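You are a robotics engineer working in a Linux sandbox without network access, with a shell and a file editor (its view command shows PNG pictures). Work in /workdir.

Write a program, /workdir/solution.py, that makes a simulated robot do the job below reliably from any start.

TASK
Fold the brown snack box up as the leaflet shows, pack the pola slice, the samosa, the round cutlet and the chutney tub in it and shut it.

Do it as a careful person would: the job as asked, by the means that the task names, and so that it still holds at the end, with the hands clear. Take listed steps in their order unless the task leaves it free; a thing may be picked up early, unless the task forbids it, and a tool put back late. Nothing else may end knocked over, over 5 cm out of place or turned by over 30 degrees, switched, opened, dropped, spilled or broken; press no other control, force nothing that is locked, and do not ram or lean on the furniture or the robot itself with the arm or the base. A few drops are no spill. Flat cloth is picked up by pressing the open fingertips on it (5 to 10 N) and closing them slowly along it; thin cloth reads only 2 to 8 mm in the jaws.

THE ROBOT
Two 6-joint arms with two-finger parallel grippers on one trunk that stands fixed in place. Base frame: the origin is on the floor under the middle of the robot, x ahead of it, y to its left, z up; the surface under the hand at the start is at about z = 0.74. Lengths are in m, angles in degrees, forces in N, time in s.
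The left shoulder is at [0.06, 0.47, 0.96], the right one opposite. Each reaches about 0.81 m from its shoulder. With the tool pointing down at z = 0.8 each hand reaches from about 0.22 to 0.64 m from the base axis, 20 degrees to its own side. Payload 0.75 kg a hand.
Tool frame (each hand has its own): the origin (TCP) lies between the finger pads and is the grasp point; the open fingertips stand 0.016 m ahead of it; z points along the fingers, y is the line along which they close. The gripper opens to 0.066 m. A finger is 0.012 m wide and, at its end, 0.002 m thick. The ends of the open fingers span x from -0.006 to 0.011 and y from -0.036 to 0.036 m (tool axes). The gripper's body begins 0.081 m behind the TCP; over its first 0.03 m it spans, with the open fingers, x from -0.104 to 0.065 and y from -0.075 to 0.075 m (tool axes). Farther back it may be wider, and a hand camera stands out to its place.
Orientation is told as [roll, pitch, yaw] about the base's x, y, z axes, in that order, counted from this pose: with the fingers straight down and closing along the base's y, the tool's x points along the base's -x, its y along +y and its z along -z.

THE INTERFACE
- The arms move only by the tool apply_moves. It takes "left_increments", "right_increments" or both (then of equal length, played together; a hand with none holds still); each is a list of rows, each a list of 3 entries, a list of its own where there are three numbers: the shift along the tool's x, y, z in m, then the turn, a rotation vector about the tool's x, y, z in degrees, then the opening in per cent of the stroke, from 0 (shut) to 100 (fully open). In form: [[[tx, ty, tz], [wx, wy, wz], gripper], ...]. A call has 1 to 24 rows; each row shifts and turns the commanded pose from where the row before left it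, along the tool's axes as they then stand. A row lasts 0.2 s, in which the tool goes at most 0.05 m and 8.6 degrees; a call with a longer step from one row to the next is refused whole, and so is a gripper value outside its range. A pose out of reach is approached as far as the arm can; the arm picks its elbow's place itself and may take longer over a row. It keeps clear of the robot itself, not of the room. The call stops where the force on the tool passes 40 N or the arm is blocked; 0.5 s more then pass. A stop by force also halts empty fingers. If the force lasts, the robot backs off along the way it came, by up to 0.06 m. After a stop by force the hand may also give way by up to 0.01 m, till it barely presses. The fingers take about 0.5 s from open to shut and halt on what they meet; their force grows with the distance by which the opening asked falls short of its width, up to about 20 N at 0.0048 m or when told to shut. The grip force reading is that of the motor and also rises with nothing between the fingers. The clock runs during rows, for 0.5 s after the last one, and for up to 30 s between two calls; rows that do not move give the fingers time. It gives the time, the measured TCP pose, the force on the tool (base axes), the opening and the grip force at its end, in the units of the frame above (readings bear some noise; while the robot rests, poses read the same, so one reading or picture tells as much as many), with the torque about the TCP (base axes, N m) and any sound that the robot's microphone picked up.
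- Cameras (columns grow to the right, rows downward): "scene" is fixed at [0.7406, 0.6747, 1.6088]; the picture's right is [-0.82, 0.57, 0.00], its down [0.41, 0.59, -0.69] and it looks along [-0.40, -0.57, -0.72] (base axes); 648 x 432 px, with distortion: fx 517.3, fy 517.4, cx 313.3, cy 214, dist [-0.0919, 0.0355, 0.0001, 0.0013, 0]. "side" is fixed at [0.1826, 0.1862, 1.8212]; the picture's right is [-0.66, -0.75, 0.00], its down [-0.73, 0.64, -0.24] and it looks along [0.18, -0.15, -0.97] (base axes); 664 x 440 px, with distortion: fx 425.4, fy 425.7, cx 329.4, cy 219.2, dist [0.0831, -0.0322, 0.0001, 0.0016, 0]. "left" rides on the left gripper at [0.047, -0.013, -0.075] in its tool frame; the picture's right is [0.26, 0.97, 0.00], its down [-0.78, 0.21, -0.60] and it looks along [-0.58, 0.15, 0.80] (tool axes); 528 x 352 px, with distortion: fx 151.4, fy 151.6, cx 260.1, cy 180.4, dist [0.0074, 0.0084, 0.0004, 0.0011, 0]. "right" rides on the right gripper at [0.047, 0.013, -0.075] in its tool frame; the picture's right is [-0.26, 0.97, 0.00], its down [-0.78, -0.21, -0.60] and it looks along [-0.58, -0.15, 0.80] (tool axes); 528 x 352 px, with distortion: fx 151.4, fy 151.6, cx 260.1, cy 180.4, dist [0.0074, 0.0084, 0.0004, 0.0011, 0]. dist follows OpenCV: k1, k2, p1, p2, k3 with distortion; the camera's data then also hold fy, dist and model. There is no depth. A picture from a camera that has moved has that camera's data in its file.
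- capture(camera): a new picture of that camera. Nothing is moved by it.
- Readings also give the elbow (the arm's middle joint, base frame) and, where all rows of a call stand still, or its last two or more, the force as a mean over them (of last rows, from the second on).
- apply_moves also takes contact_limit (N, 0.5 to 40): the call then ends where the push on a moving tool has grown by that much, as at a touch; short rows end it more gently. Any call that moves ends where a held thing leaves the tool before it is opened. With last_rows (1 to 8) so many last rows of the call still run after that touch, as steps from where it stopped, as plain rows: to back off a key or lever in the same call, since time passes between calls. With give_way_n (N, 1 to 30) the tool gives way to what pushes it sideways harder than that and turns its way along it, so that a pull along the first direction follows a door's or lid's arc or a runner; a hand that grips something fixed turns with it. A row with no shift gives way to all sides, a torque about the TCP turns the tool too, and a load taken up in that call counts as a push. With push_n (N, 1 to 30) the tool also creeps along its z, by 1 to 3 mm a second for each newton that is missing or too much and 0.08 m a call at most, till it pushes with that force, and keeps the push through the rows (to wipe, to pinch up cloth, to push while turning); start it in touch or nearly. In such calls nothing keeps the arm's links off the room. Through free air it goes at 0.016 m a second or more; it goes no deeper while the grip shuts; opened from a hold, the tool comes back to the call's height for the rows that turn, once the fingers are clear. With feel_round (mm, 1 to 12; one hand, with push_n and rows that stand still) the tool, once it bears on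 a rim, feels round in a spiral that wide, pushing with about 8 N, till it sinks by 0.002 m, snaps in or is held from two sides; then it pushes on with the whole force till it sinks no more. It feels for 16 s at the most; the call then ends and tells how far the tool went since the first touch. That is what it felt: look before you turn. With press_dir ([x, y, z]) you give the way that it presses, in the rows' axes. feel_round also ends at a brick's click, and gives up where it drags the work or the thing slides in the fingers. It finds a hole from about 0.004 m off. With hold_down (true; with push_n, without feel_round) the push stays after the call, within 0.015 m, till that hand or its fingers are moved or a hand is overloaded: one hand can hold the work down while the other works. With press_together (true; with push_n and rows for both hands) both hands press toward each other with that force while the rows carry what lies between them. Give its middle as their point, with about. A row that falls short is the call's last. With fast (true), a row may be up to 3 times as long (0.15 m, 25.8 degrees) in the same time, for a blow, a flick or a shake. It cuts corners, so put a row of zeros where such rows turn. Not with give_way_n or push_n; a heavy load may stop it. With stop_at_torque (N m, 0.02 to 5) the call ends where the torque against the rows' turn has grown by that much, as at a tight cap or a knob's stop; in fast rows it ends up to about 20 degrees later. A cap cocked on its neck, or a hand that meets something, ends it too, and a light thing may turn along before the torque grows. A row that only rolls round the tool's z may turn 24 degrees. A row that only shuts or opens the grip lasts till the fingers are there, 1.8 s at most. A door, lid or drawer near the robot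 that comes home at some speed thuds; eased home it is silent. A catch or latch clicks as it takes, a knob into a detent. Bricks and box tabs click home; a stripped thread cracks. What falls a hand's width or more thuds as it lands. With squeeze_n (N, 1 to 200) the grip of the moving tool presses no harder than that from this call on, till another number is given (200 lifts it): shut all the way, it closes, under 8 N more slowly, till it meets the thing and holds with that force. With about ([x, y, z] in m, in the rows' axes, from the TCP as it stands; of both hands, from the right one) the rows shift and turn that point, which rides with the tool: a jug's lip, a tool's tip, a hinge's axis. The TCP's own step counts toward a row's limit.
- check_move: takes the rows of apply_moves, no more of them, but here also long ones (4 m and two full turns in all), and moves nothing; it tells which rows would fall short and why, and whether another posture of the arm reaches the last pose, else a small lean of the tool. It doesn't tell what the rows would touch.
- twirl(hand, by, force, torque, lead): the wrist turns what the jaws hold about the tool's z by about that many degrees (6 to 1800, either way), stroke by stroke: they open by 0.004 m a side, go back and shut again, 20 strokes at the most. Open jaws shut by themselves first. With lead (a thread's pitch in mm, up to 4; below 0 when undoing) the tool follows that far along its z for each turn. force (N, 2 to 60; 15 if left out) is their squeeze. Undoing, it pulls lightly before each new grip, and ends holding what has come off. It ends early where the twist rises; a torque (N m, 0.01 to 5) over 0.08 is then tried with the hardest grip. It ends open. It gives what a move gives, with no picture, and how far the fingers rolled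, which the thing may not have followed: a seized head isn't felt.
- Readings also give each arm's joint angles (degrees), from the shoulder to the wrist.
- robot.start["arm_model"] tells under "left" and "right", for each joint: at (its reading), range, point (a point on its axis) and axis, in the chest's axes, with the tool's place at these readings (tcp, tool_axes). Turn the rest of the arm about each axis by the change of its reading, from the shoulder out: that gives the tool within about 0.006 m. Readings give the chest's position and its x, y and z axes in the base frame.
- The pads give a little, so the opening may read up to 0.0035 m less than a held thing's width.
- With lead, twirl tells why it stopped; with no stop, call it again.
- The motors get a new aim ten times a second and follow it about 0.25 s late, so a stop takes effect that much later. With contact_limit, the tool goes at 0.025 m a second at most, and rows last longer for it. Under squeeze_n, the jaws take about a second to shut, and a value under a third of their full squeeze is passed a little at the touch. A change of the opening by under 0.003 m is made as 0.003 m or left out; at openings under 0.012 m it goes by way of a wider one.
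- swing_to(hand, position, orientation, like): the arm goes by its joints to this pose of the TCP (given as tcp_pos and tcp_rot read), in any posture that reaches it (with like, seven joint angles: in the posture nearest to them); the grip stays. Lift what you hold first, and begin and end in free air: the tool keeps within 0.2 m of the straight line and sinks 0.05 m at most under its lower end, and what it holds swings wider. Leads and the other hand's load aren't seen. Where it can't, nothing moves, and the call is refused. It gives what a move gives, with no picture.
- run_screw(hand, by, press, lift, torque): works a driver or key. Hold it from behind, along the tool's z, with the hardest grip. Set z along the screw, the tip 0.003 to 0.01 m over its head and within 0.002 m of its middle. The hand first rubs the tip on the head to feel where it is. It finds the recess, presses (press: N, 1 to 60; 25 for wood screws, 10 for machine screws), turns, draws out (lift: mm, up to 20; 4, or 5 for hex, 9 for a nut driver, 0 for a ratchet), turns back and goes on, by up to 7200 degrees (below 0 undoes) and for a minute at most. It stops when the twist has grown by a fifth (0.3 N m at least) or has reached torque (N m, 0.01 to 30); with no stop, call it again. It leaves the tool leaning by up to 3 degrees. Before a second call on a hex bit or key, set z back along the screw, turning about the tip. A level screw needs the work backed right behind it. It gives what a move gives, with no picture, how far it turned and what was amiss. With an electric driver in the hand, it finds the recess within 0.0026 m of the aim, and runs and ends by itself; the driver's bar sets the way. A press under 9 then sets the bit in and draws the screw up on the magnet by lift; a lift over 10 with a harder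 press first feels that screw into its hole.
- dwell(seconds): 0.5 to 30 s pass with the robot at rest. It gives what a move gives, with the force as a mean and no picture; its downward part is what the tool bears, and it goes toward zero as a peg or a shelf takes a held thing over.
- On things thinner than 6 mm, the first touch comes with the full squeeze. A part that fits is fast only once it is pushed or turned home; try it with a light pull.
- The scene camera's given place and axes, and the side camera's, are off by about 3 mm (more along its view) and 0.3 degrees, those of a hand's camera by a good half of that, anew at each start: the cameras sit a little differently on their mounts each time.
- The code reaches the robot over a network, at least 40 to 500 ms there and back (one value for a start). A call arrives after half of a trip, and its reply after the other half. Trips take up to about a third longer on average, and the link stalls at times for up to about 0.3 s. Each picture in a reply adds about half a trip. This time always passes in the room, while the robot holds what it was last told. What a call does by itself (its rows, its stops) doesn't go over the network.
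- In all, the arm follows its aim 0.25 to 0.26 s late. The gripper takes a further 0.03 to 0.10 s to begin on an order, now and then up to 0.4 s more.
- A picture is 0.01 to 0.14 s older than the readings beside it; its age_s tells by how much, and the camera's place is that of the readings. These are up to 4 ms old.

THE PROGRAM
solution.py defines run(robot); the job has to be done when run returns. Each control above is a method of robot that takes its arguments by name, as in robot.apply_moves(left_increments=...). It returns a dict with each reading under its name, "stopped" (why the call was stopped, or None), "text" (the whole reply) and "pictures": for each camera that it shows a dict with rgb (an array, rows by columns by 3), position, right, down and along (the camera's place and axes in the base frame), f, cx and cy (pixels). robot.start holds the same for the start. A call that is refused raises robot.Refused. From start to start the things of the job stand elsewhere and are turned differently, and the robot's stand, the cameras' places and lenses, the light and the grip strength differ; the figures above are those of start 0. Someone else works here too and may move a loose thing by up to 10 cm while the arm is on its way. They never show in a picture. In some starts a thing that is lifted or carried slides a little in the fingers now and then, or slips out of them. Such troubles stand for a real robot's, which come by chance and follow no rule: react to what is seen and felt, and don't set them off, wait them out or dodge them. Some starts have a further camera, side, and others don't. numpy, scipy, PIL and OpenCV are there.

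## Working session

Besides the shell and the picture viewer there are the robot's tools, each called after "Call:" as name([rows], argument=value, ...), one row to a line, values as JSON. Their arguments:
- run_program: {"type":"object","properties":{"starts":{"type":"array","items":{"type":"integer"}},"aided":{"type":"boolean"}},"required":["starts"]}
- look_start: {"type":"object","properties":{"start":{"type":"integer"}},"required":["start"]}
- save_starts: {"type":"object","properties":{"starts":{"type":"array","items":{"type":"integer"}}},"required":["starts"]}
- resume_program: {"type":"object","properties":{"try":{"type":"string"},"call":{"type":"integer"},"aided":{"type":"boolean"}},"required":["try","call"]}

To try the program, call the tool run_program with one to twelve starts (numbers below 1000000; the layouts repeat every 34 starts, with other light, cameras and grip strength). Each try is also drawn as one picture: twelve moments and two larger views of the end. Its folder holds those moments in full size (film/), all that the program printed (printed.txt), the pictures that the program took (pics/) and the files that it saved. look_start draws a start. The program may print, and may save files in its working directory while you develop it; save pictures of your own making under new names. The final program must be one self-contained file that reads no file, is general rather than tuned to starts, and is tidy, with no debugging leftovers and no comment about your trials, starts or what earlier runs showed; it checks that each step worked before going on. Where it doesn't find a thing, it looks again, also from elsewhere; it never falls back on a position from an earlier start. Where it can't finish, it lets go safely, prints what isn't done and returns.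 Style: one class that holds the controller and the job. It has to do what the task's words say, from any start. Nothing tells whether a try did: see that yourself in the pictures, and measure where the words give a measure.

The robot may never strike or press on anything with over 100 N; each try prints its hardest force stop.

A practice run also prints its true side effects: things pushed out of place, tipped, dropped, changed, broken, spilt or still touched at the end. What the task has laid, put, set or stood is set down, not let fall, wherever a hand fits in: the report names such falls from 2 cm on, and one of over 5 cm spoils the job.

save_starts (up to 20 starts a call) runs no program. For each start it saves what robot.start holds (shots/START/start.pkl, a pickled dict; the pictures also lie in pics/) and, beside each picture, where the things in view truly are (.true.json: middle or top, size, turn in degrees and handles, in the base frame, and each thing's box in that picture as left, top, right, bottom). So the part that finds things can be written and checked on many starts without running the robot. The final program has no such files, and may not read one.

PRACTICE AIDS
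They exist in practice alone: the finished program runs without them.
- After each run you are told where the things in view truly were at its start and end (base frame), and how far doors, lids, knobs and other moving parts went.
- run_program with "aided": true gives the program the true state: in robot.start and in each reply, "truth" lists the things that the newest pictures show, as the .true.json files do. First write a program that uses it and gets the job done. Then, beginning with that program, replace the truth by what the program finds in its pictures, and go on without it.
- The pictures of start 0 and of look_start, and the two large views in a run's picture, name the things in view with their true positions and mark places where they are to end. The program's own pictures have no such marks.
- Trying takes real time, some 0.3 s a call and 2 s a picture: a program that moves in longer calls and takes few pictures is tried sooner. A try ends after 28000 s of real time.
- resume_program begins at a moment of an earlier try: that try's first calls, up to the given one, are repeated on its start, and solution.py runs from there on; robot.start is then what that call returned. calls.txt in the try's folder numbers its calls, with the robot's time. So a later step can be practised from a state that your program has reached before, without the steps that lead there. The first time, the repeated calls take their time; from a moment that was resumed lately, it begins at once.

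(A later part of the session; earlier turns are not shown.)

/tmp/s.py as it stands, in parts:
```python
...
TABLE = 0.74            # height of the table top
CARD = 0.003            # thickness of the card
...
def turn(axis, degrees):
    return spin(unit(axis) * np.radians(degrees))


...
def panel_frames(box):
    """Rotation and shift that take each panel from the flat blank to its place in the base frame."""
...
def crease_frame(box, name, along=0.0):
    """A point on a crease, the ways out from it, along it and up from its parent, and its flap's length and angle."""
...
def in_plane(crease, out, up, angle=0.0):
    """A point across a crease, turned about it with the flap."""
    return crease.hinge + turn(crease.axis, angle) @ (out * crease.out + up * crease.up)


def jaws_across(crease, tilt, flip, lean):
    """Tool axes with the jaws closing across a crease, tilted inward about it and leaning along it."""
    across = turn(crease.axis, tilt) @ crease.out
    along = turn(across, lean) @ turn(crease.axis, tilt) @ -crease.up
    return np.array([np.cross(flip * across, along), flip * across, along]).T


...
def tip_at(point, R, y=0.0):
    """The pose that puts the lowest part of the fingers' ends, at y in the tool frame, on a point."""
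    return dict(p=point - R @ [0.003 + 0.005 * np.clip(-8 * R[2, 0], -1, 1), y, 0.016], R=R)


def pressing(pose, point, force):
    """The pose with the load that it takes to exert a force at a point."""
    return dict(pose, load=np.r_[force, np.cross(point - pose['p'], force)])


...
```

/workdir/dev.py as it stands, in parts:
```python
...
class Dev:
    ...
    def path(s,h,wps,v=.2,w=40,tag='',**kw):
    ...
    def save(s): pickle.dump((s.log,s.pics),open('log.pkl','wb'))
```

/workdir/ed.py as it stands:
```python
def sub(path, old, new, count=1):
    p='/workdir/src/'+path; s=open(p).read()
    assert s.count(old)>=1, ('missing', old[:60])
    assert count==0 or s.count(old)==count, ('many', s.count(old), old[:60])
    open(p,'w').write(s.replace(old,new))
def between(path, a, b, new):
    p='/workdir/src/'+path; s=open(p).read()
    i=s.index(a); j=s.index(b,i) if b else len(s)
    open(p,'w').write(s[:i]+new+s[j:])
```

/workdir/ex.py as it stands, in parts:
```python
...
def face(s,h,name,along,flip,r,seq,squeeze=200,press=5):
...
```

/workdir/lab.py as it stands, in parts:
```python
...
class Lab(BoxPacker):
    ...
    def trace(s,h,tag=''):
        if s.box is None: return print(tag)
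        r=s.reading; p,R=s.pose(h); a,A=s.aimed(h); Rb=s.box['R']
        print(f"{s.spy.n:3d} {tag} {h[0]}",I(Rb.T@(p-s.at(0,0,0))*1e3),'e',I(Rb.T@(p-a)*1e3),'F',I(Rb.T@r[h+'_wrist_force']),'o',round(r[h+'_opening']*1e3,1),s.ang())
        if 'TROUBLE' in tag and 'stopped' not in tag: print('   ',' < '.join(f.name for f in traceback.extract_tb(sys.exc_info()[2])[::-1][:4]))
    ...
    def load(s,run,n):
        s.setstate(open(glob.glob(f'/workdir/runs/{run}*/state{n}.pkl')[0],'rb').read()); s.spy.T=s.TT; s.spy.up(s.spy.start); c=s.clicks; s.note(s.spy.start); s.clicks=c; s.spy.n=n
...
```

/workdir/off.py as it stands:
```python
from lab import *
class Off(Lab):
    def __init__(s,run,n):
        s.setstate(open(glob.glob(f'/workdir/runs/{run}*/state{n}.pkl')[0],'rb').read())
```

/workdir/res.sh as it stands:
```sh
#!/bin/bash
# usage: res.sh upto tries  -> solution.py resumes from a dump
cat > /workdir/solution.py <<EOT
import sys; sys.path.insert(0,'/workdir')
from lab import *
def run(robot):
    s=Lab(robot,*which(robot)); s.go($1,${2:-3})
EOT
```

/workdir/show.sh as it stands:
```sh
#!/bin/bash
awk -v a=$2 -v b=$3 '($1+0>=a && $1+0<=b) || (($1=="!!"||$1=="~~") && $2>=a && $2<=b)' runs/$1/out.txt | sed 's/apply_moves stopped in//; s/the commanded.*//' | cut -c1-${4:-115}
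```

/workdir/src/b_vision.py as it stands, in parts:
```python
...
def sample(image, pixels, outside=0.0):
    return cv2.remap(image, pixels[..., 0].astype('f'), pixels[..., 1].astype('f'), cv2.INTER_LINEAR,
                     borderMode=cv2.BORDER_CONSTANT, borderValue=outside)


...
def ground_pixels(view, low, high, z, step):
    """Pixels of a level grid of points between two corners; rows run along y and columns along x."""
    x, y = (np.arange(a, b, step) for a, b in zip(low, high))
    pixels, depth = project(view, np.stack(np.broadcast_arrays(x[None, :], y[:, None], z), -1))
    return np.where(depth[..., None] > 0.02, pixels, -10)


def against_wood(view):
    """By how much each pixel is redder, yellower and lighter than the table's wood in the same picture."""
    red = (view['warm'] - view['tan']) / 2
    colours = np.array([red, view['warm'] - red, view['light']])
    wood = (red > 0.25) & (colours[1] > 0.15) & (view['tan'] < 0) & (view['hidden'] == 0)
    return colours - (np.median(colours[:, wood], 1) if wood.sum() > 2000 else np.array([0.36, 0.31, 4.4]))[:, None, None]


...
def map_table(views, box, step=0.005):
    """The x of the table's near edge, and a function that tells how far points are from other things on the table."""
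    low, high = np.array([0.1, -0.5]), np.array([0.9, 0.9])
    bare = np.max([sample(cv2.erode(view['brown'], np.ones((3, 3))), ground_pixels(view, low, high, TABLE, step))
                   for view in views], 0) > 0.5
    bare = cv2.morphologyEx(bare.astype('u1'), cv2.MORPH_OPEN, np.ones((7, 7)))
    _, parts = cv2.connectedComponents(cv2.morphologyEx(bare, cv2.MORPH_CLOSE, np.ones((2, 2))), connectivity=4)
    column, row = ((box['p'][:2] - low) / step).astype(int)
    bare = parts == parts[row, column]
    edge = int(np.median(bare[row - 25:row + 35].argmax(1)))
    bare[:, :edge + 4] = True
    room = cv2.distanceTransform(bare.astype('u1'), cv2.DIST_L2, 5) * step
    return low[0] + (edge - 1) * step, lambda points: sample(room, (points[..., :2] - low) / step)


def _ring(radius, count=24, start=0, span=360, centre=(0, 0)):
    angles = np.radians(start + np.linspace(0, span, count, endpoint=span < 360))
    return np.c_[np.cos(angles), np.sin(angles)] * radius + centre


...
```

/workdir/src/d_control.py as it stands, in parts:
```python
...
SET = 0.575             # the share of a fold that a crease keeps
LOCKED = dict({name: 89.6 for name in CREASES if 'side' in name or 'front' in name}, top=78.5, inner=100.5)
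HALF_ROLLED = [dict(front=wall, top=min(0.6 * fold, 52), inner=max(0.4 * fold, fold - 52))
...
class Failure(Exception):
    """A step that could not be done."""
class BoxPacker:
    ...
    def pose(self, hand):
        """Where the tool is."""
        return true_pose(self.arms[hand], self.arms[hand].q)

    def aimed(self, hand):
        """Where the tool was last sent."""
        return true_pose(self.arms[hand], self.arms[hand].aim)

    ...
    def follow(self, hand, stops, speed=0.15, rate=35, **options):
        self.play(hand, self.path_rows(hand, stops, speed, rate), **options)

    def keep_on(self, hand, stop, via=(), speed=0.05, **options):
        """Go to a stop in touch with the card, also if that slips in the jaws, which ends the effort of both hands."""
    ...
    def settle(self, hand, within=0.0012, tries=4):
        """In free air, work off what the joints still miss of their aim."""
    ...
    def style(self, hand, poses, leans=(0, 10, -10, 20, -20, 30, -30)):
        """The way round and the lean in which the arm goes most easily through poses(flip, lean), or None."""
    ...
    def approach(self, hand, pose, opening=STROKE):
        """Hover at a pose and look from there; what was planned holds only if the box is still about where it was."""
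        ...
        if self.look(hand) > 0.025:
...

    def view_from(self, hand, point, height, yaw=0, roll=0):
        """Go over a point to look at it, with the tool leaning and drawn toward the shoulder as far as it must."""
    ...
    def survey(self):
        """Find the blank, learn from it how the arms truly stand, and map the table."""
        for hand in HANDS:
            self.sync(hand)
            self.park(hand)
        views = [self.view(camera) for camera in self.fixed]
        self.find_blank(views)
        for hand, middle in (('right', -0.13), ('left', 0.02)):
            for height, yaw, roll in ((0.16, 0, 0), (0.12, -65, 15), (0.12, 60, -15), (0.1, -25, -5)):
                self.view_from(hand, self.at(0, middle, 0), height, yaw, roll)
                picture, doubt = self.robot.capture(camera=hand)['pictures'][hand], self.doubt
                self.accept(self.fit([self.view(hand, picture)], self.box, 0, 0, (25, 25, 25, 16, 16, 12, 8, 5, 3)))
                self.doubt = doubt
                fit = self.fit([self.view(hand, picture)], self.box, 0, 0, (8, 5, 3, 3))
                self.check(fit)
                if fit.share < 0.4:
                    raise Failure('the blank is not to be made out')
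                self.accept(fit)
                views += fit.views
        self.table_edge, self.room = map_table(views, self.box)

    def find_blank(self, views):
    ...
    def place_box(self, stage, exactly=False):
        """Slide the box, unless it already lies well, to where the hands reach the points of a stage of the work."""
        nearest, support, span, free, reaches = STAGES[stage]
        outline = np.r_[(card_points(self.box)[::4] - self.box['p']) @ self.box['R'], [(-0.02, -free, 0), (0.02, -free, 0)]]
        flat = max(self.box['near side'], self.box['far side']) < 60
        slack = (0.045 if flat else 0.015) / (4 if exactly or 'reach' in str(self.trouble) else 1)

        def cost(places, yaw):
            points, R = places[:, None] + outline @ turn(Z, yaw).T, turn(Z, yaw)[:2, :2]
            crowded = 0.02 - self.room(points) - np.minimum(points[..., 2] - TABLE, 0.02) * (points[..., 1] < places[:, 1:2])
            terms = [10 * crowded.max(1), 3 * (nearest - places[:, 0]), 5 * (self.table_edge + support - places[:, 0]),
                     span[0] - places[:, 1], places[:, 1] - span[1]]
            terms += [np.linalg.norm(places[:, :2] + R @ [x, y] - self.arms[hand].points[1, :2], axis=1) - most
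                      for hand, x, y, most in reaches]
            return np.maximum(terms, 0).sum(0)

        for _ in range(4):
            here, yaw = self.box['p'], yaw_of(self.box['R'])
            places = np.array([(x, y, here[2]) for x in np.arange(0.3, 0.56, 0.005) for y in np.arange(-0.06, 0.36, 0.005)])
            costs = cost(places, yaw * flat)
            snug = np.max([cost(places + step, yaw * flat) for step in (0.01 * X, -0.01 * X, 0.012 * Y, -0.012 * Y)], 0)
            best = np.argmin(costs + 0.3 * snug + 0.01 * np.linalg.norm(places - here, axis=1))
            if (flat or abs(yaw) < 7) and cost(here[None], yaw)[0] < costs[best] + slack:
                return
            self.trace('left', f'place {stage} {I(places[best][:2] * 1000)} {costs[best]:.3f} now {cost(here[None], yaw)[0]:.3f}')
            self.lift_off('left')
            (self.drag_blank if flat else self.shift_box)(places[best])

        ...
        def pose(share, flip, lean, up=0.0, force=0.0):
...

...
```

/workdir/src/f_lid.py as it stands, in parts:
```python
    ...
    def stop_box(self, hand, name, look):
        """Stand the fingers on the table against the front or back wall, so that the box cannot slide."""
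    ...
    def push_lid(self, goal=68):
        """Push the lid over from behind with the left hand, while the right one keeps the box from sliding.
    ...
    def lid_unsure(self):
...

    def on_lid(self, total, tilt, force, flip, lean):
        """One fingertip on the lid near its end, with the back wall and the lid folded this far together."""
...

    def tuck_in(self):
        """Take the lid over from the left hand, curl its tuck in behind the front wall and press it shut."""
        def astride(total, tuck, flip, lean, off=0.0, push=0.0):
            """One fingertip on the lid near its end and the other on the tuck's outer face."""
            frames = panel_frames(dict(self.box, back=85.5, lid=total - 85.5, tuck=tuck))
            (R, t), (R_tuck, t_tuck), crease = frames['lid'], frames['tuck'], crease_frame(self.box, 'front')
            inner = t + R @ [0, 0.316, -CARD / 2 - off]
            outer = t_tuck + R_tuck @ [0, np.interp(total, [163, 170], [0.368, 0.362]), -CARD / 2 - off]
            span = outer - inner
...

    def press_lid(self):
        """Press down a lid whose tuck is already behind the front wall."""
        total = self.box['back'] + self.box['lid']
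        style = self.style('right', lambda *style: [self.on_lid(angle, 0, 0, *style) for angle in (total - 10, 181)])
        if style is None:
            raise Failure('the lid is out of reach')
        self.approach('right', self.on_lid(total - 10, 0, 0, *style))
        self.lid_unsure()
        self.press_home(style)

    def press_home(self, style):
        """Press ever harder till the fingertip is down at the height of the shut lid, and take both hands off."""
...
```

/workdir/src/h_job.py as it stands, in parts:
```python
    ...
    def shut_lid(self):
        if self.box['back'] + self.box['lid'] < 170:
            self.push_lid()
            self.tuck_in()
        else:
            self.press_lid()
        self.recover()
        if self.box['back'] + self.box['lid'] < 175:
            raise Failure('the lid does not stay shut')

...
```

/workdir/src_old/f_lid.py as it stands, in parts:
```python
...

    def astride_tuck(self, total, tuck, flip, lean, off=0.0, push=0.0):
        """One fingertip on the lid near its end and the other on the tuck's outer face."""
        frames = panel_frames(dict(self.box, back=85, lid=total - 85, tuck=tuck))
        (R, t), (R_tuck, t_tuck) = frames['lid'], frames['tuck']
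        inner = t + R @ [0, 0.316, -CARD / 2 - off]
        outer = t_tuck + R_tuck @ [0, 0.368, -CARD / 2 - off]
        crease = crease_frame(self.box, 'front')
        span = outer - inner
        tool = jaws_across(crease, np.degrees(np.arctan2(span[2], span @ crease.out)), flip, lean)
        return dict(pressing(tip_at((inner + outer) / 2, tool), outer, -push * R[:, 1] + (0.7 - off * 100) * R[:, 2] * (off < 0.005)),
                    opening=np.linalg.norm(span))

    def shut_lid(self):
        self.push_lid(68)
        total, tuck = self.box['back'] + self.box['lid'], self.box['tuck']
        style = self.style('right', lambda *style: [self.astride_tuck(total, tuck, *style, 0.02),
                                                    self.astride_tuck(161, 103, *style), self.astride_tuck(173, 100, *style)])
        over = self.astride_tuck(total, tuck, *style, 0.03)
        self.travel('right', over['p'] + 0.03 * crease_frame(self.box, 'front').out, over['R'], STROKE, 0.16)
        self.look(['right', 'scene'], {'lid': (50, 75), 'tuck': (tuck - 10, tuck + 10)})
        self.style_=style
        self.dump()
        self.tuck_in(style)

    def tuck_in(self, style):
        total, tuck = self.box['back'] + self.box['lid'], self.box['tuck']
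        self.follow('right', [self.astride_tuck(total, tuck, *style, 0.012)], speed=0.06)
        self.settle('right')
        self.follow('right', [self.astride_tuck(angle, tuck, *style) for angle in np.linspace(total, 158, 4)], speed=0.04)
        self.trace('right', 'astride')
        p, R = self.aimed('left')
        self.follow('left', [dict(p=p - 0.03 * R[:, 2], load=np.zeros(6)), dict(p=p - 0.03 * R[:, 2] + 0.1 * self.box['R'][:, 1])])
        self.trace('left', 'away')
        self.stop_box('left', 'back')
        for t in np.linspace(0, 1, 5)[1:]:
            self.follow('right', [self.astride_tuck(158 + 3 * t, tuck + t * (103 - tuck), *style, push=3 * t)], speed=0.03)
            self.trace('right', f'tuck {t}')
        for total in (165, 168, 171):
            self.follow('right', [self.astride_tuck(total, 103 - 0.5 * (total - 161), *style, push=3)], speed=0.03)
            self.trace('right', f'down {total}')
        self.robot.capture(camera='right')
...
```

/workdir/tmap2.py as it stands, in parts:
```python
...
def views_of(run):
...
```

View /workdir/v/m.png

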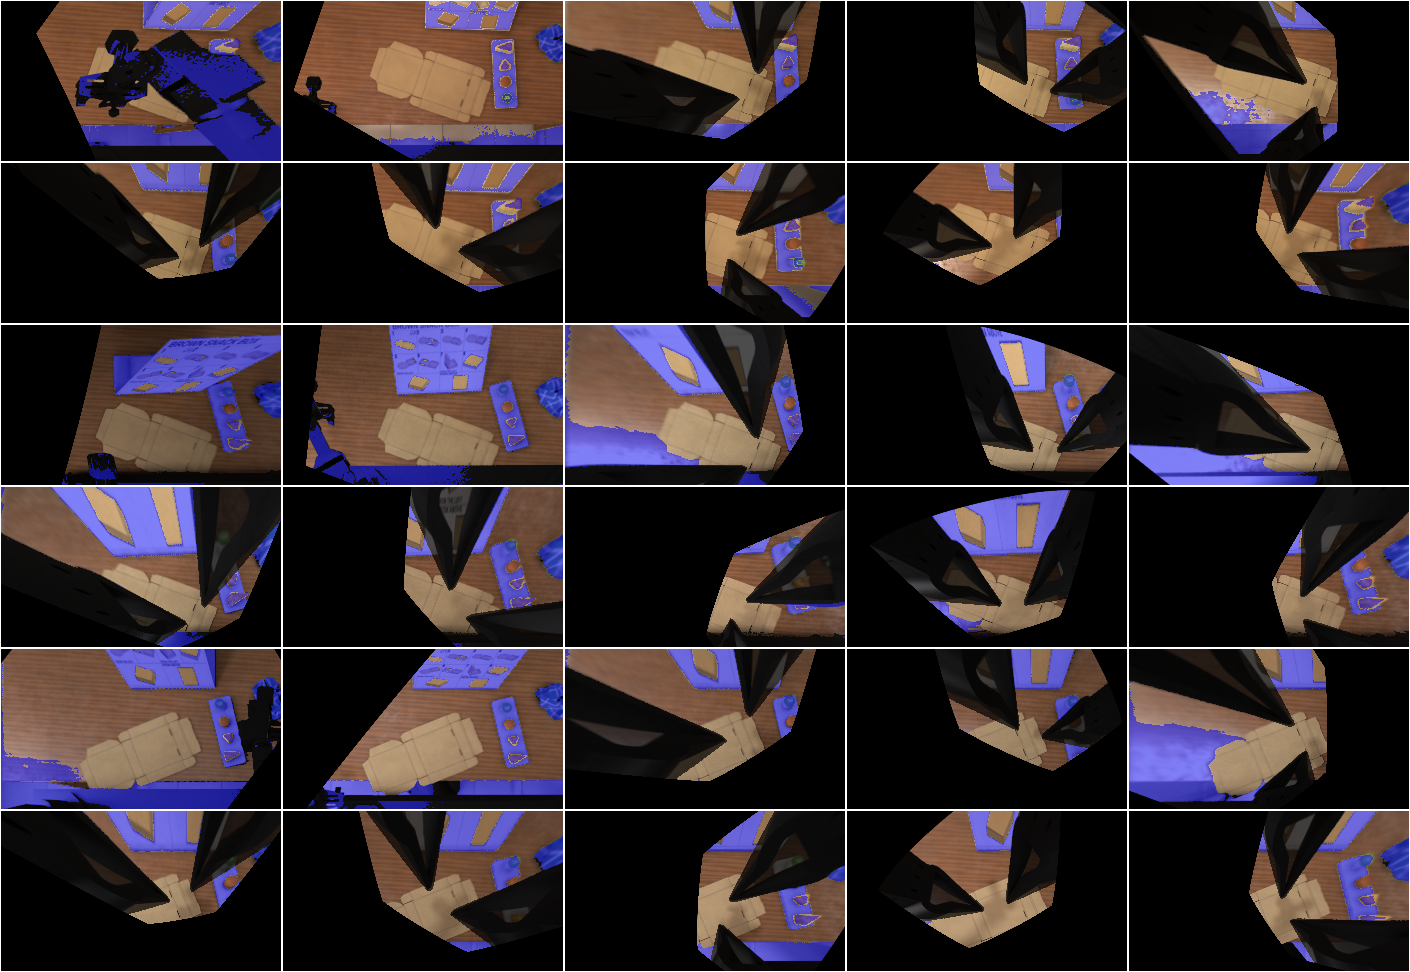

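```bash
cd /workdir && python3 - <<'EOF'
import sys; sys.path.insert(0,'/workdir')
from ed import *
between('b_vision.py','def map_table(','def _ring(','''def map_table(views, box, step=0.005):
    """The x of the table's near edge, and a function that tells how far points are from other things on the table."""
    def shown(masks):
        cells = np.max([sample(cv2.erode(mask, np.ones((3, 3))), ground_pixels(view, low, high, TABLE, step))
                        for view, mask in zip(views, masks)], 0) > 0.5
        return cv2.morphologyEx(cells.astype('u1'), cv2.MORPH_OPEN, np.ones((7, 7)))

    low, high = np.array([0.1, -0.5]), np.array([0.9, 0.9])
    bare, wood = shown([view['brown'] for view in views]), shown([view['brown'] - view['card'] for view in views])
    _, parts = cv2.connectedComponents(cv2.morphologyEx(bare, cv2.MORPH_CLOSE, np.ones((2, 2))), connectivity=4)
    column, row = ((box['p'][:2] - low) / step).astype(int)
    bare, wood = parts == parts[row, column], wood[row - 75:row + 95]
    edge = int(np.percentile(wood[wood.any(1)].argmax(1), 20))
    bare[:, :edge + 4] = True
    room = cv2.distanceTransform(bare.astype('u1'), cv2.DIST_L2, 5) * step
    return low[0] + (edge - 1) * step, lambda points: sample(room, (points[..., :2] - low) / step)


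''')
EOF
cat > tmap3.py <<'EOF'
from tmap2 import *
ims=[]
for run in sorted(glob.glob('runs/137_*')):
    s,vs=views_of(run); old=s.table_edge
    s.table_edge,s.room=map_table(vs,s.box)
    low, high = np.array([0.1, -0.5]), np.array([0.9, 0.9])
    v=vs[1]; px=ground_pixels(v,low,high,TABLE,.004)
    im=np.dstack([sample(v['rgb'][...,i].copy(),px) for i in range(3)]).transpose(1,0,2)[::-1,::-1].astype('u1').copy()
    im[int((.9-s.table_edge)/.004),::2]=(0,255,0); im[int((.9-old)/.004),1::2]=(255,0,0)
    cv2.putText(im,f'{run[-4:]} {old:.3f} {s.table_edge:.3f}',(3,15),0,.5,(255,255,0))
    ims.append(im)
Image.fromarray(np.vstack([np.hstack(ims[i:i+4]) for i in range(0,len(ims),4)])).save('v/m.png')
EOF
python3 tmap3.py
```

```text
(no output)
```

View /workdir/v/m.png

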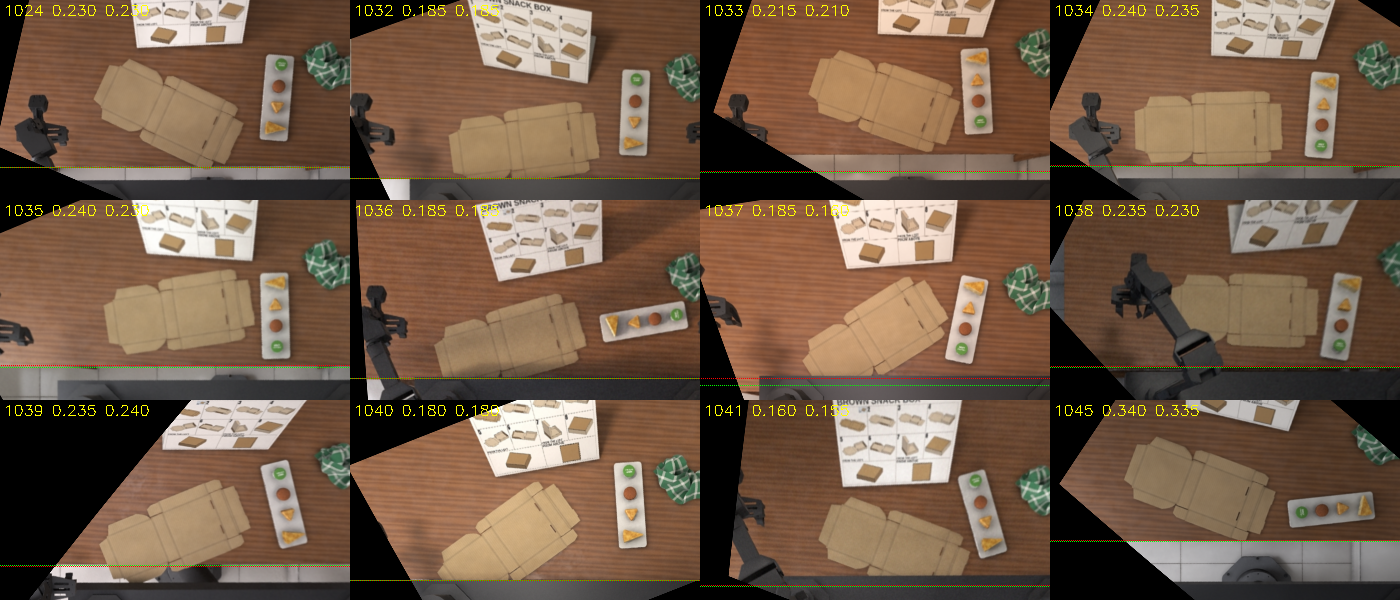

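```bash
cd /workdir && python3 - <<'EOF'
import sys; sys.path.insert(0,'/workdir')
from ed import *
sub('b_vision.py',"""    bare, wood = shown([view['brown'] for view in views]), shown([view['brown'] - view['card'] for view in views])
""","""    bare = shown([view['brown'] for view in views])
    wood = shown([view['brown'] * (against_wood(view)[0] > -0.12) for view in views])
""")
sub('b_vision.py',"argmax(1), 20))","argmax(1), 35))")
sub('d_control.py',"""        self.table_edge, self.room = map_table(views, self.box)
""","""        for yaw in (-50, 50):
            self.view_from('left', np.array([0.4, 0.5, TABLE]), 0.2, yaw)
            views.append(self.view('left'))
        self.table_edge, self.room = map_table(views, self.box)
""")
EOF
python3 tmap3.py; cat > t33b.py <<'EOF'
import sys; sys.path.insert(0,'/workdir')
from off import *
s=Off('137_start1033',235)
name='far front ear'; side='far side'
def grip(fold, flip, lean, depth=0.0, force=0.0):
    self=s
    crease = crease_frame(dict(self.box, **{side: 87}) if self.box[name] < 45 else self.box, name)
    down = -crease.axis * np.sign(crease.axis[2])
    across = turn(crease.axis, fold) @ crease.up
    along = turn(across, lean) @ down
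    R = np.array([np.cross(flip * across, along), flip * across, along]).T
    return pressing(tip_at(in_plane(crease, 0.045, 0, fold) + depth * down, R), crease.hinge, force * down)
for x,y in ((.436,.218),(.45,.218),(.45,.18),(.42,.218),(.445,.28),(.46,.28)):
  s.box.update(p=np.array([x,y,.7415]),R=np.eye(3))
  for hand in ('left','right'):
    print(x,y,hand,[ (goal,s.style(hand, lambda *style: [grip(fold, *style) for fold in np.linspace(0, goal, 5)],(0,6,-6,12,-12,18,-18,24,-24))) for goal in (154,145)])
EOF
python3 t33b.py
```

```text
0.436 0.218 left [(154, None), (145, None)]
0.436 0.218 right [(154, None), (145, None)]
0.45 0.218 left [(154, None), (145, None)]
0.45 0.218 right [(154, None), (145, None)]
0.45 0.18 left [(154, None), (145, None)]
0.45 0.18 right [(154, None), (145, None)]
0.42 0.218 left [(154, (1, 12)), (145, (1, 12))]
0.42 0.218 right [(154, None), (145, None)]
0.445 0.28 left [(154, (1, 0)), (145, (1, 0))]
0.445 0.28 right [(154, None), (145, None)]
0.46 0.28 left [(154, (1, 12)), (145, (1, 12))]
0.46 0.28 right [(154, None), (145, None)]
```

View /workdir/v/m.png

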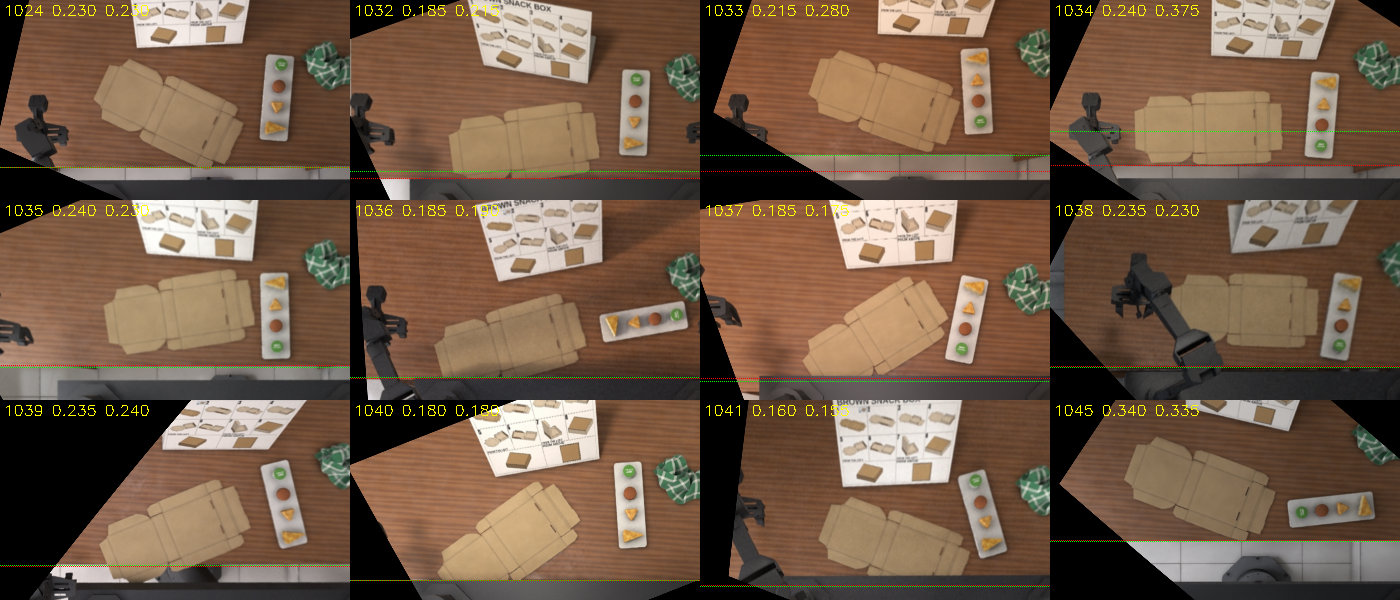

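```bash
cd /workdir && python3 - <<'EOF'
import sys; sys.path.insert(0,'/workdir')
from ed import *
sub('b_vision.py',"""    bare, wood = parts == parts[row, column], wood[row - 75:row + 95]
    edge = int(np.percentile(wood[wood.any(1)].argmax(1), 35))
""","""    bare = parts == parts[row, column]
    edge = int(np.percentile(wood[wood.any(1)].argmax(1), 17))
""")
sub('d_control.py',"""        slack = (0.045 if flat else 0.015) / (4 if exactly or 'reach' in str(self.trouble) else 1)
""","""        pressed = 'reach' in str(self.trouble)
        slack = (0.045 if flat else 0.015) / (4 if exactly or pressed else 1)
""")
sub('d_control.py',"""            crowded = 0.02 - self.room(points) - np.minimum(points[..., 2] - TABLE, 0.02) * (points[..., 1] < places[:, 1:2])
""","""            overhang = np.minimum(points[..., 2] - TABLE, 0.02) * (points[..., 1] < places[:, 1:2])
            crowded = (0.008 if pressed else 0.02) - self.room(points) - overhang
""")
sub('d_control.py',"""            terms += [np.linalg.norm(places[:, :2] + R @ [x, y] - self.arms[hand].points[1, :2], axis=1) - most
                      for hand, x, y, most in reaches]
""","""            for hand, x, y, most in reaches:
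                reach = np.linalg.norm(places[:, :2] + R @ [x, y] - self.arms[hand].points[1, :2], axis=1)
                terms.append((reach - most) * (4 if pressed else 1))
""")
EOF
python3 tmap3.py; ./show.sh 137_start1024 813 900 150
```

```text
813 seen chutney tub 0.82 [ 0.348  -0.0036  0.743 ] 0 r -37,-45,98 e 1,0,-2 F -4,-6,-1 o 65.9 
815 FIT 103 0.66 d -2,3 -0.7 
822 stop r -1,-113,16 e -1,0,-2 F 0,-1,13 o 60.1 T=390,38,1
826 risen (-1, 0) 17 l 2,58,150 e 2,1,-3 F -3,5,0 o 60.1 back=90 lid=30 T=390,35,0
829 pushed l -1,30,100 e -1,-2,0 F 1,-1,3 o 60.1 lid=63 nbe=90 T=391,27,0
834 FIT 230 0.87 d 0,2 0.1 back=90/90
840 astride (1, 0) r -3,-74,126 e 0,0,0 F 4,4,0 o 46.0 lid=68
850 stop l 2,112,17 e 2,-1,-1 F -3,3,13 o 60.1 back=90 tuck=61 T=391,25,0
851 tuck r -3,-74,122 e 0,0,0 F 4,4,0 o 43.3 back=85 lid=74 tuck=66
852 tuck r -3,-75,118 e 0,-1,0 F 4,2,0 o 40.6 tuck=76
853 tuck r -3,-75,114 e 0,0,0 F 4,2,0 o 37.8 lid=75 tuck=88
854 tuck r -4,-74,111 e -1,0,0 F 5,0,0 o 35.5 tuck=100
855 down 163 r -4,-76,105 e -1,1,1 F 1,-2,3 o 35.5 lid=77 tuck=101
856 down 165 r -4,-78,99 e -1,0,0 F -3,-6,2 o 35.5 lid=79 tuck=97 fw=93
   !! 857  row 2 (right hand): the held thing left the tool; 
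861 down 168 r -3,-80,92 e 0,-1,0 F 3,-2,0 o 32.8 back=86 lid=82 tuck=87 T=392,28,0
862 down 171 r -2,-79,89 e 1,2,6 F -2,-6,11 o 33.1 T=392,29,0
863 press (172, -25, 1) r -5,-81,83 e -2,10,6 F 0,4,8 o 55.8 back=87 tuck=89 T=392,28,0
864 press (174, -10, 2) r -5,-81,91 e -2,10,11 F -5,-3,12 o 54.6 back=86 tuck=88 T=392,25,0
865 press (178, 0, 3) r -5,-78,95 e -2,10,23 F -7,-7,22 o 53.4 top=82 inner=97 T=393,26,0
866 home 4 r -3,-76,94 e 0,13,30 F -7,-5,30 o 53.0 top=89 inner=90 T=395,28,0
867 home 8 r -3,-76,94 e 0,13,30 F -8,-8,33 o 53.4 top=92 inner=87 lid=82 ns=89 fs=89
868 home 12 r -3,-76,93 e 0,13,29 F -6,-5,39 o 53.4 top=94 inner=85
871 TROUBLE Failure('the lid does not go right down') l -1,155,97 e -1,0,0 F 3,-2,-3 o 60.1 T=390,19,0
878 FIT 223 0.86 d -1,3 0.1 top=79/95! inner=100/84! back=88/86 lid=82/82 tuck=83/88
882 BADFIT 289 0.89 d 0,2 -0.0 top=79/95! inner=100/84! back=85/86 tuck=78/88!
886 risen (-1, 0) 17 l 1,33,82 e 1,3,-1 F -4,4,3 o 60.1 T=391,17,0
887 pushed l 2,30,82 e 2,3,-1 F -4,5,3 o 60.1 T=391,15,-1
890 FIT 123 0.82 d 2,2 0.4 top=79/95! inner=100/84! back=84/86 lid=64/82! tuck=78/88!
893 astride (-1, 0) r 5,-71,122 e 2,2,-1 F 5,4,-1 o 42.1 
900 stop l 0,112,17 e 0,0,-1 F -3,4,15 o 60.1 T=391,12,-1
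```

View /workdir/v/m.png

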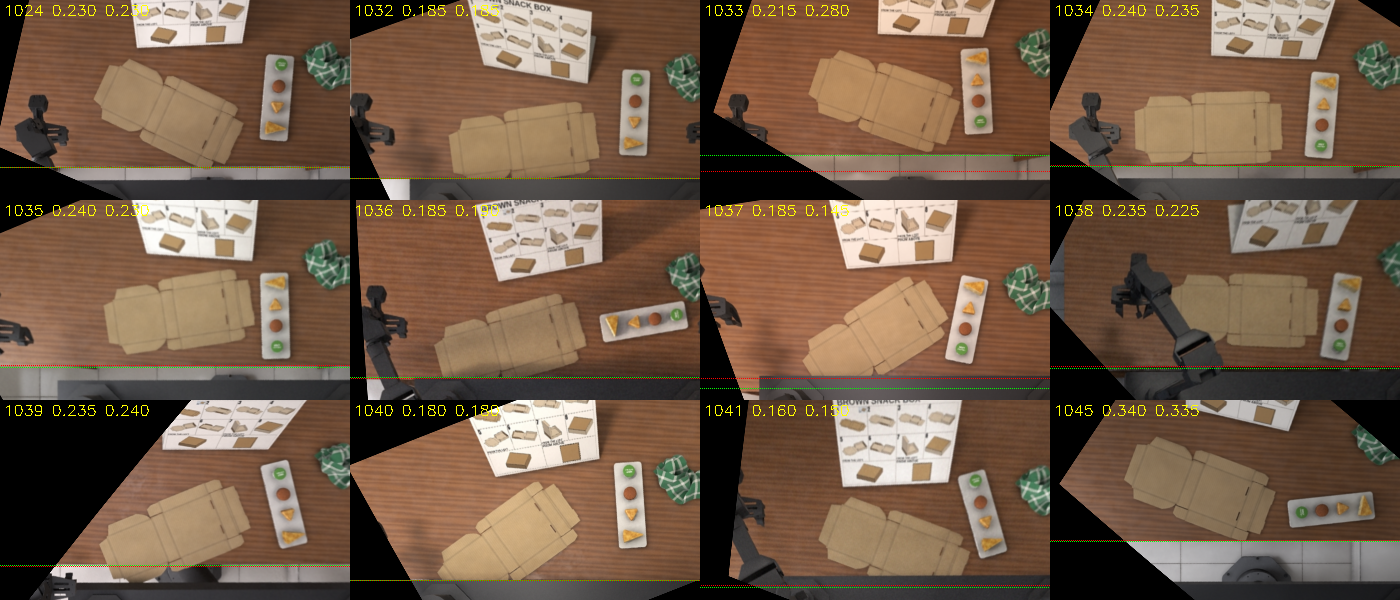

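```bash
cd /workdir && for r in 1032 1034 1035 1036 1038 1039 1040 1041 1045; do echo "# $r"; awk '/ pushed /{f=1} f' runs/137_start$r/out.txt | grep -E "FIT|tuck r|down|press|!!" | awk '/ tuck r/{l=$0;next} {if(l){print l;l=""} print}' | head -7 | cut -c1-110; done; sed -n '/^PANELS/,/^def panel_frames/p' src/a_geom.py | head -40
```

```text
# 1032
887 FIT 212 0.89 d -3,0 0.2 back=90/90
905 tuck r -2,-76,111 e 1,-1,0 F 3,-1,1 o 35.5 tuck=107
906 down 163 r -2,-78,104 e 1,-1,0 F 1,-3,3 o 35.4 lid=78 fw=96 T=388,20,0
907 down 165 r -1,-79,100 e 2,-1,1 F -1,-6,2 o 35.4 lid=80
908 down 168 r -2,-81,92 e 1,-1,0 F -4,-8,2 o 32.8 back=86 lid=82 tuck=105
909 down 171 r -1,-82,85 e 2,-1,2 F 1,-3,2 o 33.3 lid=84
910 press (172, -25, 1) r -5,-90,78 e -2,2,1 F 0,1,2 o 54.4 lid=85 tuck=90 T=388,19,0
# 1034
821 FIT 201 0.77 d -2,0 -0.6 back=89/90 lid=68/67
839 tuck r -2,-76,110 e 1,-1,0 F 4,1,0 o 35.0 tuck=100 T=389,29,1
840 down 163 r -3,-77,105 e 0,0,0 F 1,-3,3 o 35.0 lid=78
841 down 165 r -2,-80,97 e 1,-2,-2 F -4,-7,2 o 34.8 lid=80 tuck=96 fw=88
842 down 168 r -2,-80,92 e 1,0,0 F -2,-7,2 o 33.0 back=86 lid=82 tuck=100
843 down 171 r -2,-81,84 e 1,0,1 F 0,-5,3 o 33.0 lid=84 tuck=99
844 press (172, -25, 1) r -5,-91,76 e -2,1,-1 F -4,-3,1 o 54.1 lid=86 tuck=90 T=389,28,1
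# 1035
823 FIT 197 0.83 d 0,2 -0.5 back=92/90
843 tuck r -3,-75,109 e 0,0,-1 F 4,1,0 o 34.7 tuck=94 T=387,31,0
844 down 163 r -3,-76,104 e 0,0,-1 F 2,-2,3 o 34.7 lid=78
845 down 165 r -3,-79,98 e 0,-1,-2 F -2,-7,1 o 34.7 lid=80 tuck=91
846 down 168 r -3,-80,90 e 0,0,-1 F -3,-6,1 o 32.4 back=86 lid=82 fw=91
847 down 171 r -3,-80,85 e 0,1,2 F 1,-2,4 o 32.4 lid=84 T=387,32,0
848 press (172, -25, 1) r -6,-91,76 e -3,0,-1 F -1,-1,0 o 54.6 lid=86 T=387,31,0
# 1036
955 FIT 239 0.84 d -1,1 0.1 back=91/90
974 tuck r -3,-75,111 e 0,0,1 F 4,1,0 o 35.0 tuck=96 T=382,48,1
975 down 163 r -3,-76,106 e 0,0,2 F 2,-1,2 o 35.0 lid=77
976 down 165 r -3,-78,101 e 0,0,1 F -1,-6,2 o 35.0 lid=79 tuck=94 T=382,48,0
977 down 168 r -3,-79,93 e 0,1,1 F -4,-7,2 o 33.6 back=86 lid=81 tuck=95 fw=93
   !! 978 apply_moves stopped in row 2 (right hand): the held thing left the tool; the commanded pose is now t
982 down 171 r -2,-80,83 e 1,1,0 F 0,-2,2 o 32.5 lid=84 tuck=90 T=382,51,1
# 1038
852 BADFIT 230 0.75 d 0,-6 -0.2 back=85/90! lid=72/66!
867 tuck r -2,-74,111 e 1,0,0 F 3,0,1 o 34.4 tuck=107 T=389,20,0
868 down 163 r -2,-76,105 e 1,0,1 F 1,-3,3 o 34.4 lid=77
869 down 165 r -2,-78,98 e 1,0,-1 F -3,-6,1 o 34.4 lid=79 tuck=105 fw=94 T=388,20,0
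   !! 870 apply_moves stopped in row 2 (right hand): the held thing left the tool; the commanded pose is now t
874 down 168 r -4,-78,91 e -1,1,-1 F 5,1,-1 o 32.8 back=86 lid=82 T=387,22,0
875 down 171 r -4,-79,81 e -1,2,-2 F 1,-2,2 o 32.5 lid=85 tuck=101 T=386,24,1
# 1039
932 FIT 191 0.78 d 0,-1 -0.3 back=91/90
952 tuck r -2,-75,110 e 1,-1,-1 F 4,-1,0 o 35.4 tuck=97 T=382,29,0
953 down 163 r -2,-77,104 e 1,0,0 F 2,-2,2 o 35.4 lid=78 fw=93
954 down 165 r -2,-79,98 e 1,-1,-1 F -2,-7,0 o 35.4 lid=80 tuck=93
955 down 168 r -1,-80,91 e 2,0,0 F -4,-7,2 o 33.0 back=86 lid=82 tuck=92 T=382,30,0
956 down 171 r -1,-81,84 e 2,1,1 F 0,-4,3 o 33.0 lid=84 tuck=91 T=383,30,0
957 press (172, -25, 1) r -5,-90,77 e -2,2,0 F -1,-1,2 o 54.4 lid=85
# 1040
866 FIT 216 0.80 d -3,0 -0.3 back=89/90 lid=70/69
884 tuck r -1,-75,110 e 2,0,-1 F 3,0,0 o 34.8 lid=76 tuck=108
885 down 163 r -1,-76,104 e 2,0,-1 F 1,-3,3 o 34.8 lid=78
886 down 165 r -1,-78,99 e 2,0,-1 F -1,-6,2 o 34.8 lid=79 tuck=106 fw=95
887 down 168 r -1,-80,91 e 2,0,-1 F -3,-7,1 o 34.7 back=86 lid=81 tuck=104
888 down 171 r -1,-80,84 e 2,1,1 F 0,-4,3 o 31.9 lid=84 tuck=110
889 press (172, -25, 1) r -4,-89,77 e -1,3,-1 F -2,-2,2 o 54.2 lid=85 tuck=90 T=391,25,0
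# 1041
889 BADFIT 220 0.82 d 3,4 -0.1 back=90/90
909 tuck r -3,-75,111 e 0,-1,0 F 3,-1,0 o 35.6 lid=77 tuck=100 T=389,32,1
910 down 163 r -3,-77,104 e 0,0,0 F 0,-5,4 o 35.6 lid=79 tuck=101 fw=94
911 down 165 r -2,-78,100 e 1,0,1 F -2,-6,3 o 35.3 lid=80 tuck=100 T=390,32,1
912 down 168 r -2,-79,92 e 1,0,1 F -3,-7,2 o 33.0 back=86 lid=82
913 down 171 r -2,-81,84 e 1,0,1 F 0,-5,2 o 33.3 lid=84 tuck=98
914 press (172, -25, 1) r -7,-88,77 e -4,4,0 F -2,-1,1 o 54.5 lid=85 tuck=90 T=390,30,1
# 1045
975 FIT 163 0.83 d -2,-1 -0.1 back=90/90 fbe=102/90!
995 tuck r 2,-74,113 e 3,0,2 F 3,1,1 o 34.7 tuck=97 T=403,94,-1
996 down 163 r 2,-76,107 e 3,1,3 F 3,2,0 o 34.7 lid=78
997 down 165 r 2,-77,103 e 3,1,4 F -2,-7,2 o 34.6 lid=79 tuck=96
998 down 168 r 1,-80,95 e 2,0,3 F -3,-9,1 o 34.6 back=86 lid=81 tuck=92 fw=96
999 down 171 r 2,-79,88 e 3,2,5 F 1,-4,3 o 33.1 lid=83 tuck=95 T=404,95,-1
1000 press (172, -25, 1) r -3,-86,81 e -2,6,4 F 0,1,3 o 54.5 tuck=90 T=404,92,-1
PANELS = _panels()
NAMES = list(PANELS)
CREASES = NAMES[1:]
BOX_SIZE = 6 + len(CREASES)


def _chain(name):
    return [] if name == 'base' else _chain(PANELS[name]['parent']) + [name]


MOVED_BY = np.array([[crease in _chain(name) for crease in CREASES] for name in NAMES])


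def panel_frames(box):
```

```bash
cd /workdir && python3 - <<'EOF'
import sys; sys.path.insert(0,'/workdir')
from ed import *
between('f_lid.py','    def tuck_in(self):','    def press_lid(self):','''    def astride_tuck(self, total, tuck, flip, lean, off=0.0, push=0.0):
        """One fingertip on the lid near its end and the other on the tuck's outer face."""
        frames = panel_frames(dict(self.box, back=85.5, lid=total - 85.5, tuck=tuck))
        (R, t), (R_tuck, t_tuck), crease = frames['lid'], frames['tuck'], crease_frame(self.box, 'front')
        inner = t + R @ [0, 0.316, -CARD / 2 - off]
        outer = t_tuck + R_tuck @ [0, np.interp(total, [163, 170], [0.368, 0.362]), -CARD / 2 - off]
        span = outer - inner
        tool = jaws_across(crease, np.degrees(np.arctan2(span[2], span @ crease.out)), flip, lean)
        return dict(pressing(tip_at((inner + outer) / 2, tool), outer, 0.7 * (off == 0) * R[:, 2] - push * R[:, 1]),
                    opening=np.linalg.norm(span))

    def tuck_in(self):
        """Take the lid over from the left hand, which then backs the box, and shut it with its tuck inside."""
        hand, astride = 'right', self.astride_tuck
        total, tuck = self.box['back'] + self.box['lid'], self.box['tuck']
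        style = self.style(hand, lambda *style: [astride(total, tuck, *style, 0.02), astride(161, CURLED, *style),
                                                 astride(171, CURLED, *style), self.on_lid(180, 0, 0, *style)])
        if style is None:
            raise Failure('the tuck is out of reach')
        over = astride(total, tuck, *style, 0.03)
        self.unsure = dict(back=[dict(back=back, lid=total - back) for back in (76, 83, 90) for total in range(138, 175, 2)])
        try:
            self.approach(hand, dict(over, p=over['p'] + 0.03 * crease_frame(self.box, 'front').out))
        finally:
            self.lid_unsure()
        total, tuck = min(self.box['back'] + self.box['lid'], 167), min(self.box['tuck'], 80)
        self.follow(hand, [astride(total, tuck, *style, 0.012)], speed=0.06)
        self.settle(hand)
        self.follow(hand, [astride(angle, tuck, *style) for angle in np.linspace(total, max(total, 158), 4)], speed=0.04)
        self.trace(hand, f'astride {style}')
        if self.arms['left'].load.any():
            p, R = self.aimed('left')
            self.follow('left', [dict(p=p - 0.03 * R[:, 2], load=np.zeros(6)),
                                 dict(p=p - 0.03 * R[:, 2] + 0.1 * self.box['R'][:, 1])])
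        self.stop_box('left', 'back', False)
        for curled in self.curls():
            if self.lower_tuck(style, max(total, 158), tuck, curled):
                return self.press_home(style)
            total, tuck = 165, 80
            self.keep_on(hand, astride(total, tuck, *style, 0.008), [self.on_lid(165, -20, 0, *style)])
        raise Failure('the tuck does not go in')

    def curls(self):
        return (CURLED, CURLED + 6, CURLED + 10)

    def lower_tuck(self, style, start, tuck, curled):
        """Curl the tuck and lower the lid; returns whether it has gone behind the front wall, not onto it."""
        hand, high = 'right', max(start, 161)
        for t in (0.25, 0.5, 0.75, 1):
            self.keep_on(hand, self.astride_tuck(start + t * (high - start), tuck + t * (curled - tuck), *style, push=3 * t),
                         rate=20)
            self.trace(hand, 'tuck')
        for total in (163, 165, 168, 171):
            if total > high:
                self.keep_on(hand, self.astride_tuck(total, curled - 0.5 * (total - 161), *style, push=3))
                self.trace(hand, f'down {total}')
        for total, tilt, force in ((172, -25, 1), (174, -10, 2), (176, -5, 2), (178, 0, 3)):
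            self.keep_on(hand, self.on_lid(total, tilt, force, *style))
            self.trace(hand, f'press {total}')
            if self.pose(hand)[0][2] > self.aimed(hand)[0][2] + 0.012:
                return False
        return True

''')
sub('d_control.py',"LOCKED = dict(","CURLED = 113            # how far the tuck is folded as it goes in\nLOCKED = dict(")
sub('h_job.py','''        if self.box['back'] + self.box['lid'] < 170:
            self.push_lid()
            self.tuck_in()
        else:
''','''        total = self.box['back'] + self.box['lid']
        if total < 157:
            self.push_lid()
        if total < 171:
            self.tuck_in()
        else:
''')
EOF
grep -n "SET\b" src/*.py | head; cat lab.py | sed -n 1,200p | grep -n "def \|class " ; ./res.sh 13 4; grep dump runs/137_start1024/out.txt | tail -2
```

```text
src/d_control.py:5:SET = 0.575             # the share of a fold that a crease keeps
5:def I(v): return ','.join(str(int(round(x))) for x in v)
6:def short(k): return ''.join(w[0] for w in k.split()) if ' ' in k else k
7:def draw(view,box,scale=1):
17:class Spy:
18:    def __init__(s,robot):
20:    def up(s,r):
22:    def __getattr__(s,k):
23:        def f(**kw):
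31:class Lab(BoxPacker):
32:    def __init__(s,robot,run=None,n=0):
36:    def tbox(s,box=None):
42:    def ang(s):
48:    def trace(s,h,tag=''):
54:    def check(s,fit):
56:    def accept(s,fit):
62:    def look(s,*c,**k):
66:    def state(s):
70:    def setstate(s,b):
74:    def dump(s):
76:    def load(s,run,n):
78:    def go(s,upto=99,tries=3):
85:def which(robot):
dump 778 step 11 real 901s
dump 813 step 12 real 935s
```

Call:
resume_program(try="runs/137_start1024", call=813, aided=true)

```text
start 1024: the program ran to its end; ended at 1574 s after 117 calls; force stops 0; side effects: none; picture: runs/138_start1024/film.png
truly, at the start (base frame, m): brown snack box middle [0.41, 0.144, 0.741], turned -25.0 degrees; pola slice middle [0.382, -0.2, 0.761], turned 85.0 degrees; brown snack box inside top [0.411, 0.145, 0.743], turned -25.0 degrees; samosa middle [0.464, -0.207, 0.759], turned 85.0 degrees; round cutlet middle [0.548, -0.214, 0.759], turned -95.0 degrees; chutney tub middle [0.631, -0.221, 0.761], turned 85.0 degrees; small white board middle [0.506, -0.21, 0.745], turned 85.0 degrees; brown snack box front wall middle [0.357, 0.03, 0.741], turned to -0.0 degrees (shut 90.0, open 0.0); brown snack box wall top middle [0.345, 0.005, 0.741], turned to -0.0 degrees (shut 90.0, open 0.0); brown snack box left front ear middle [0.247, 0.079, 0.741], turned to -0.0 degrees (shut 90.0, open 0.0); brown snack box inner wall middle [0.334, -0.019, 0.741], turned to 0.0 degrees (shut 90.0, open 0.0); brown snack box left side middle [0.301, 0.195, 0.741], turned to 0.0 degrees (shut 90.0, open 0.0); brown snack box right front ear middle [0.465, -0.023, 0.741], turned to -0.0 degrees (shut 90.0, open 0.0); brown snack box right side middle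 [0.519, 0.092, 0.741], turned to 0.0 degrees (shut 90.0, open 0.0); brown snack box back wall middle [0.463, 0.258, 0.741], turned to -0.0 degrees (shut 90.0, open 0.0); brown snack box left back ear middle [0.354, 0.308, 0.741], turned to 0.0 degrees (shut 90.0, open 0.0)
truly, at the end (base frame, m): brown snack box middle [0.39, 0.027, 0.741], turned 0.0 degrees; pola slice middle [0.43, 0.068, 0.754], turned -94.0 degrees; brown snack box inside top [0.39, 0.029, 0.743], turned 0.0 degrees; samosa middle [0.357, 0.067, 0.752], turned -24.0 degrees; small white board middle [0.506, -0.21, 0.745], turned 85.0 degrees; green napkin middle [0.638, -0.414, 0.763], its own corners [[0.653, -0.417, 0.741], [0.671, -0.31, 0.741], [0.606, -0.345, 0.754], [0.621, -0.533, 0.741]], 23% lying open; brown snack box wall top middle [0.39, -0.071, 0.79], turned to 79.9 degrees (shut 90.0, open 0.0)
truly, parts that move: brown snack box front wall turns from 90 (shut) to 0 (open) degrees: -0 at the start, -0.2 to 90.7 on the way, 89.5 at the end; brown snack box wall top turns from 90 (shut) to 0 (open) degrees: -0 at the start, -0.8 to 97.7 on the way, 79.9 at the end; brown snack box left front ear turns from 90 (shut) to 0 (open) degrees: -0 at the start, -27.9 to 153.8 on the way, 89.6 at the end; brown snack box inner wall turns from 90 (shut) to 0 (open) degrees: 0 at the start, 0 to 110.8 on the way, 99.1 at the end; brown snack box left side turns from 90 (shut) to 0 (open) degrees: 0 at the start, 0 to 146.9 on the way, 89.6 at the end; brown snack box right front ear turns from 90 (shut) to 0 (open) degrees: -0 at the start, -27.9 to 153 on the way, 89.6 at the end; brown snack box right side turns from 90 (shut) to 0 (open) degrees: 0 at the start, 0 to 146.8 on the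 way, 89.6 at the end; brown snack box back wall turns from 90 (shut) to 0 (open) degrees: -0 at the start, -0.5 to 90.5 on the way, 87.5 at the end
```

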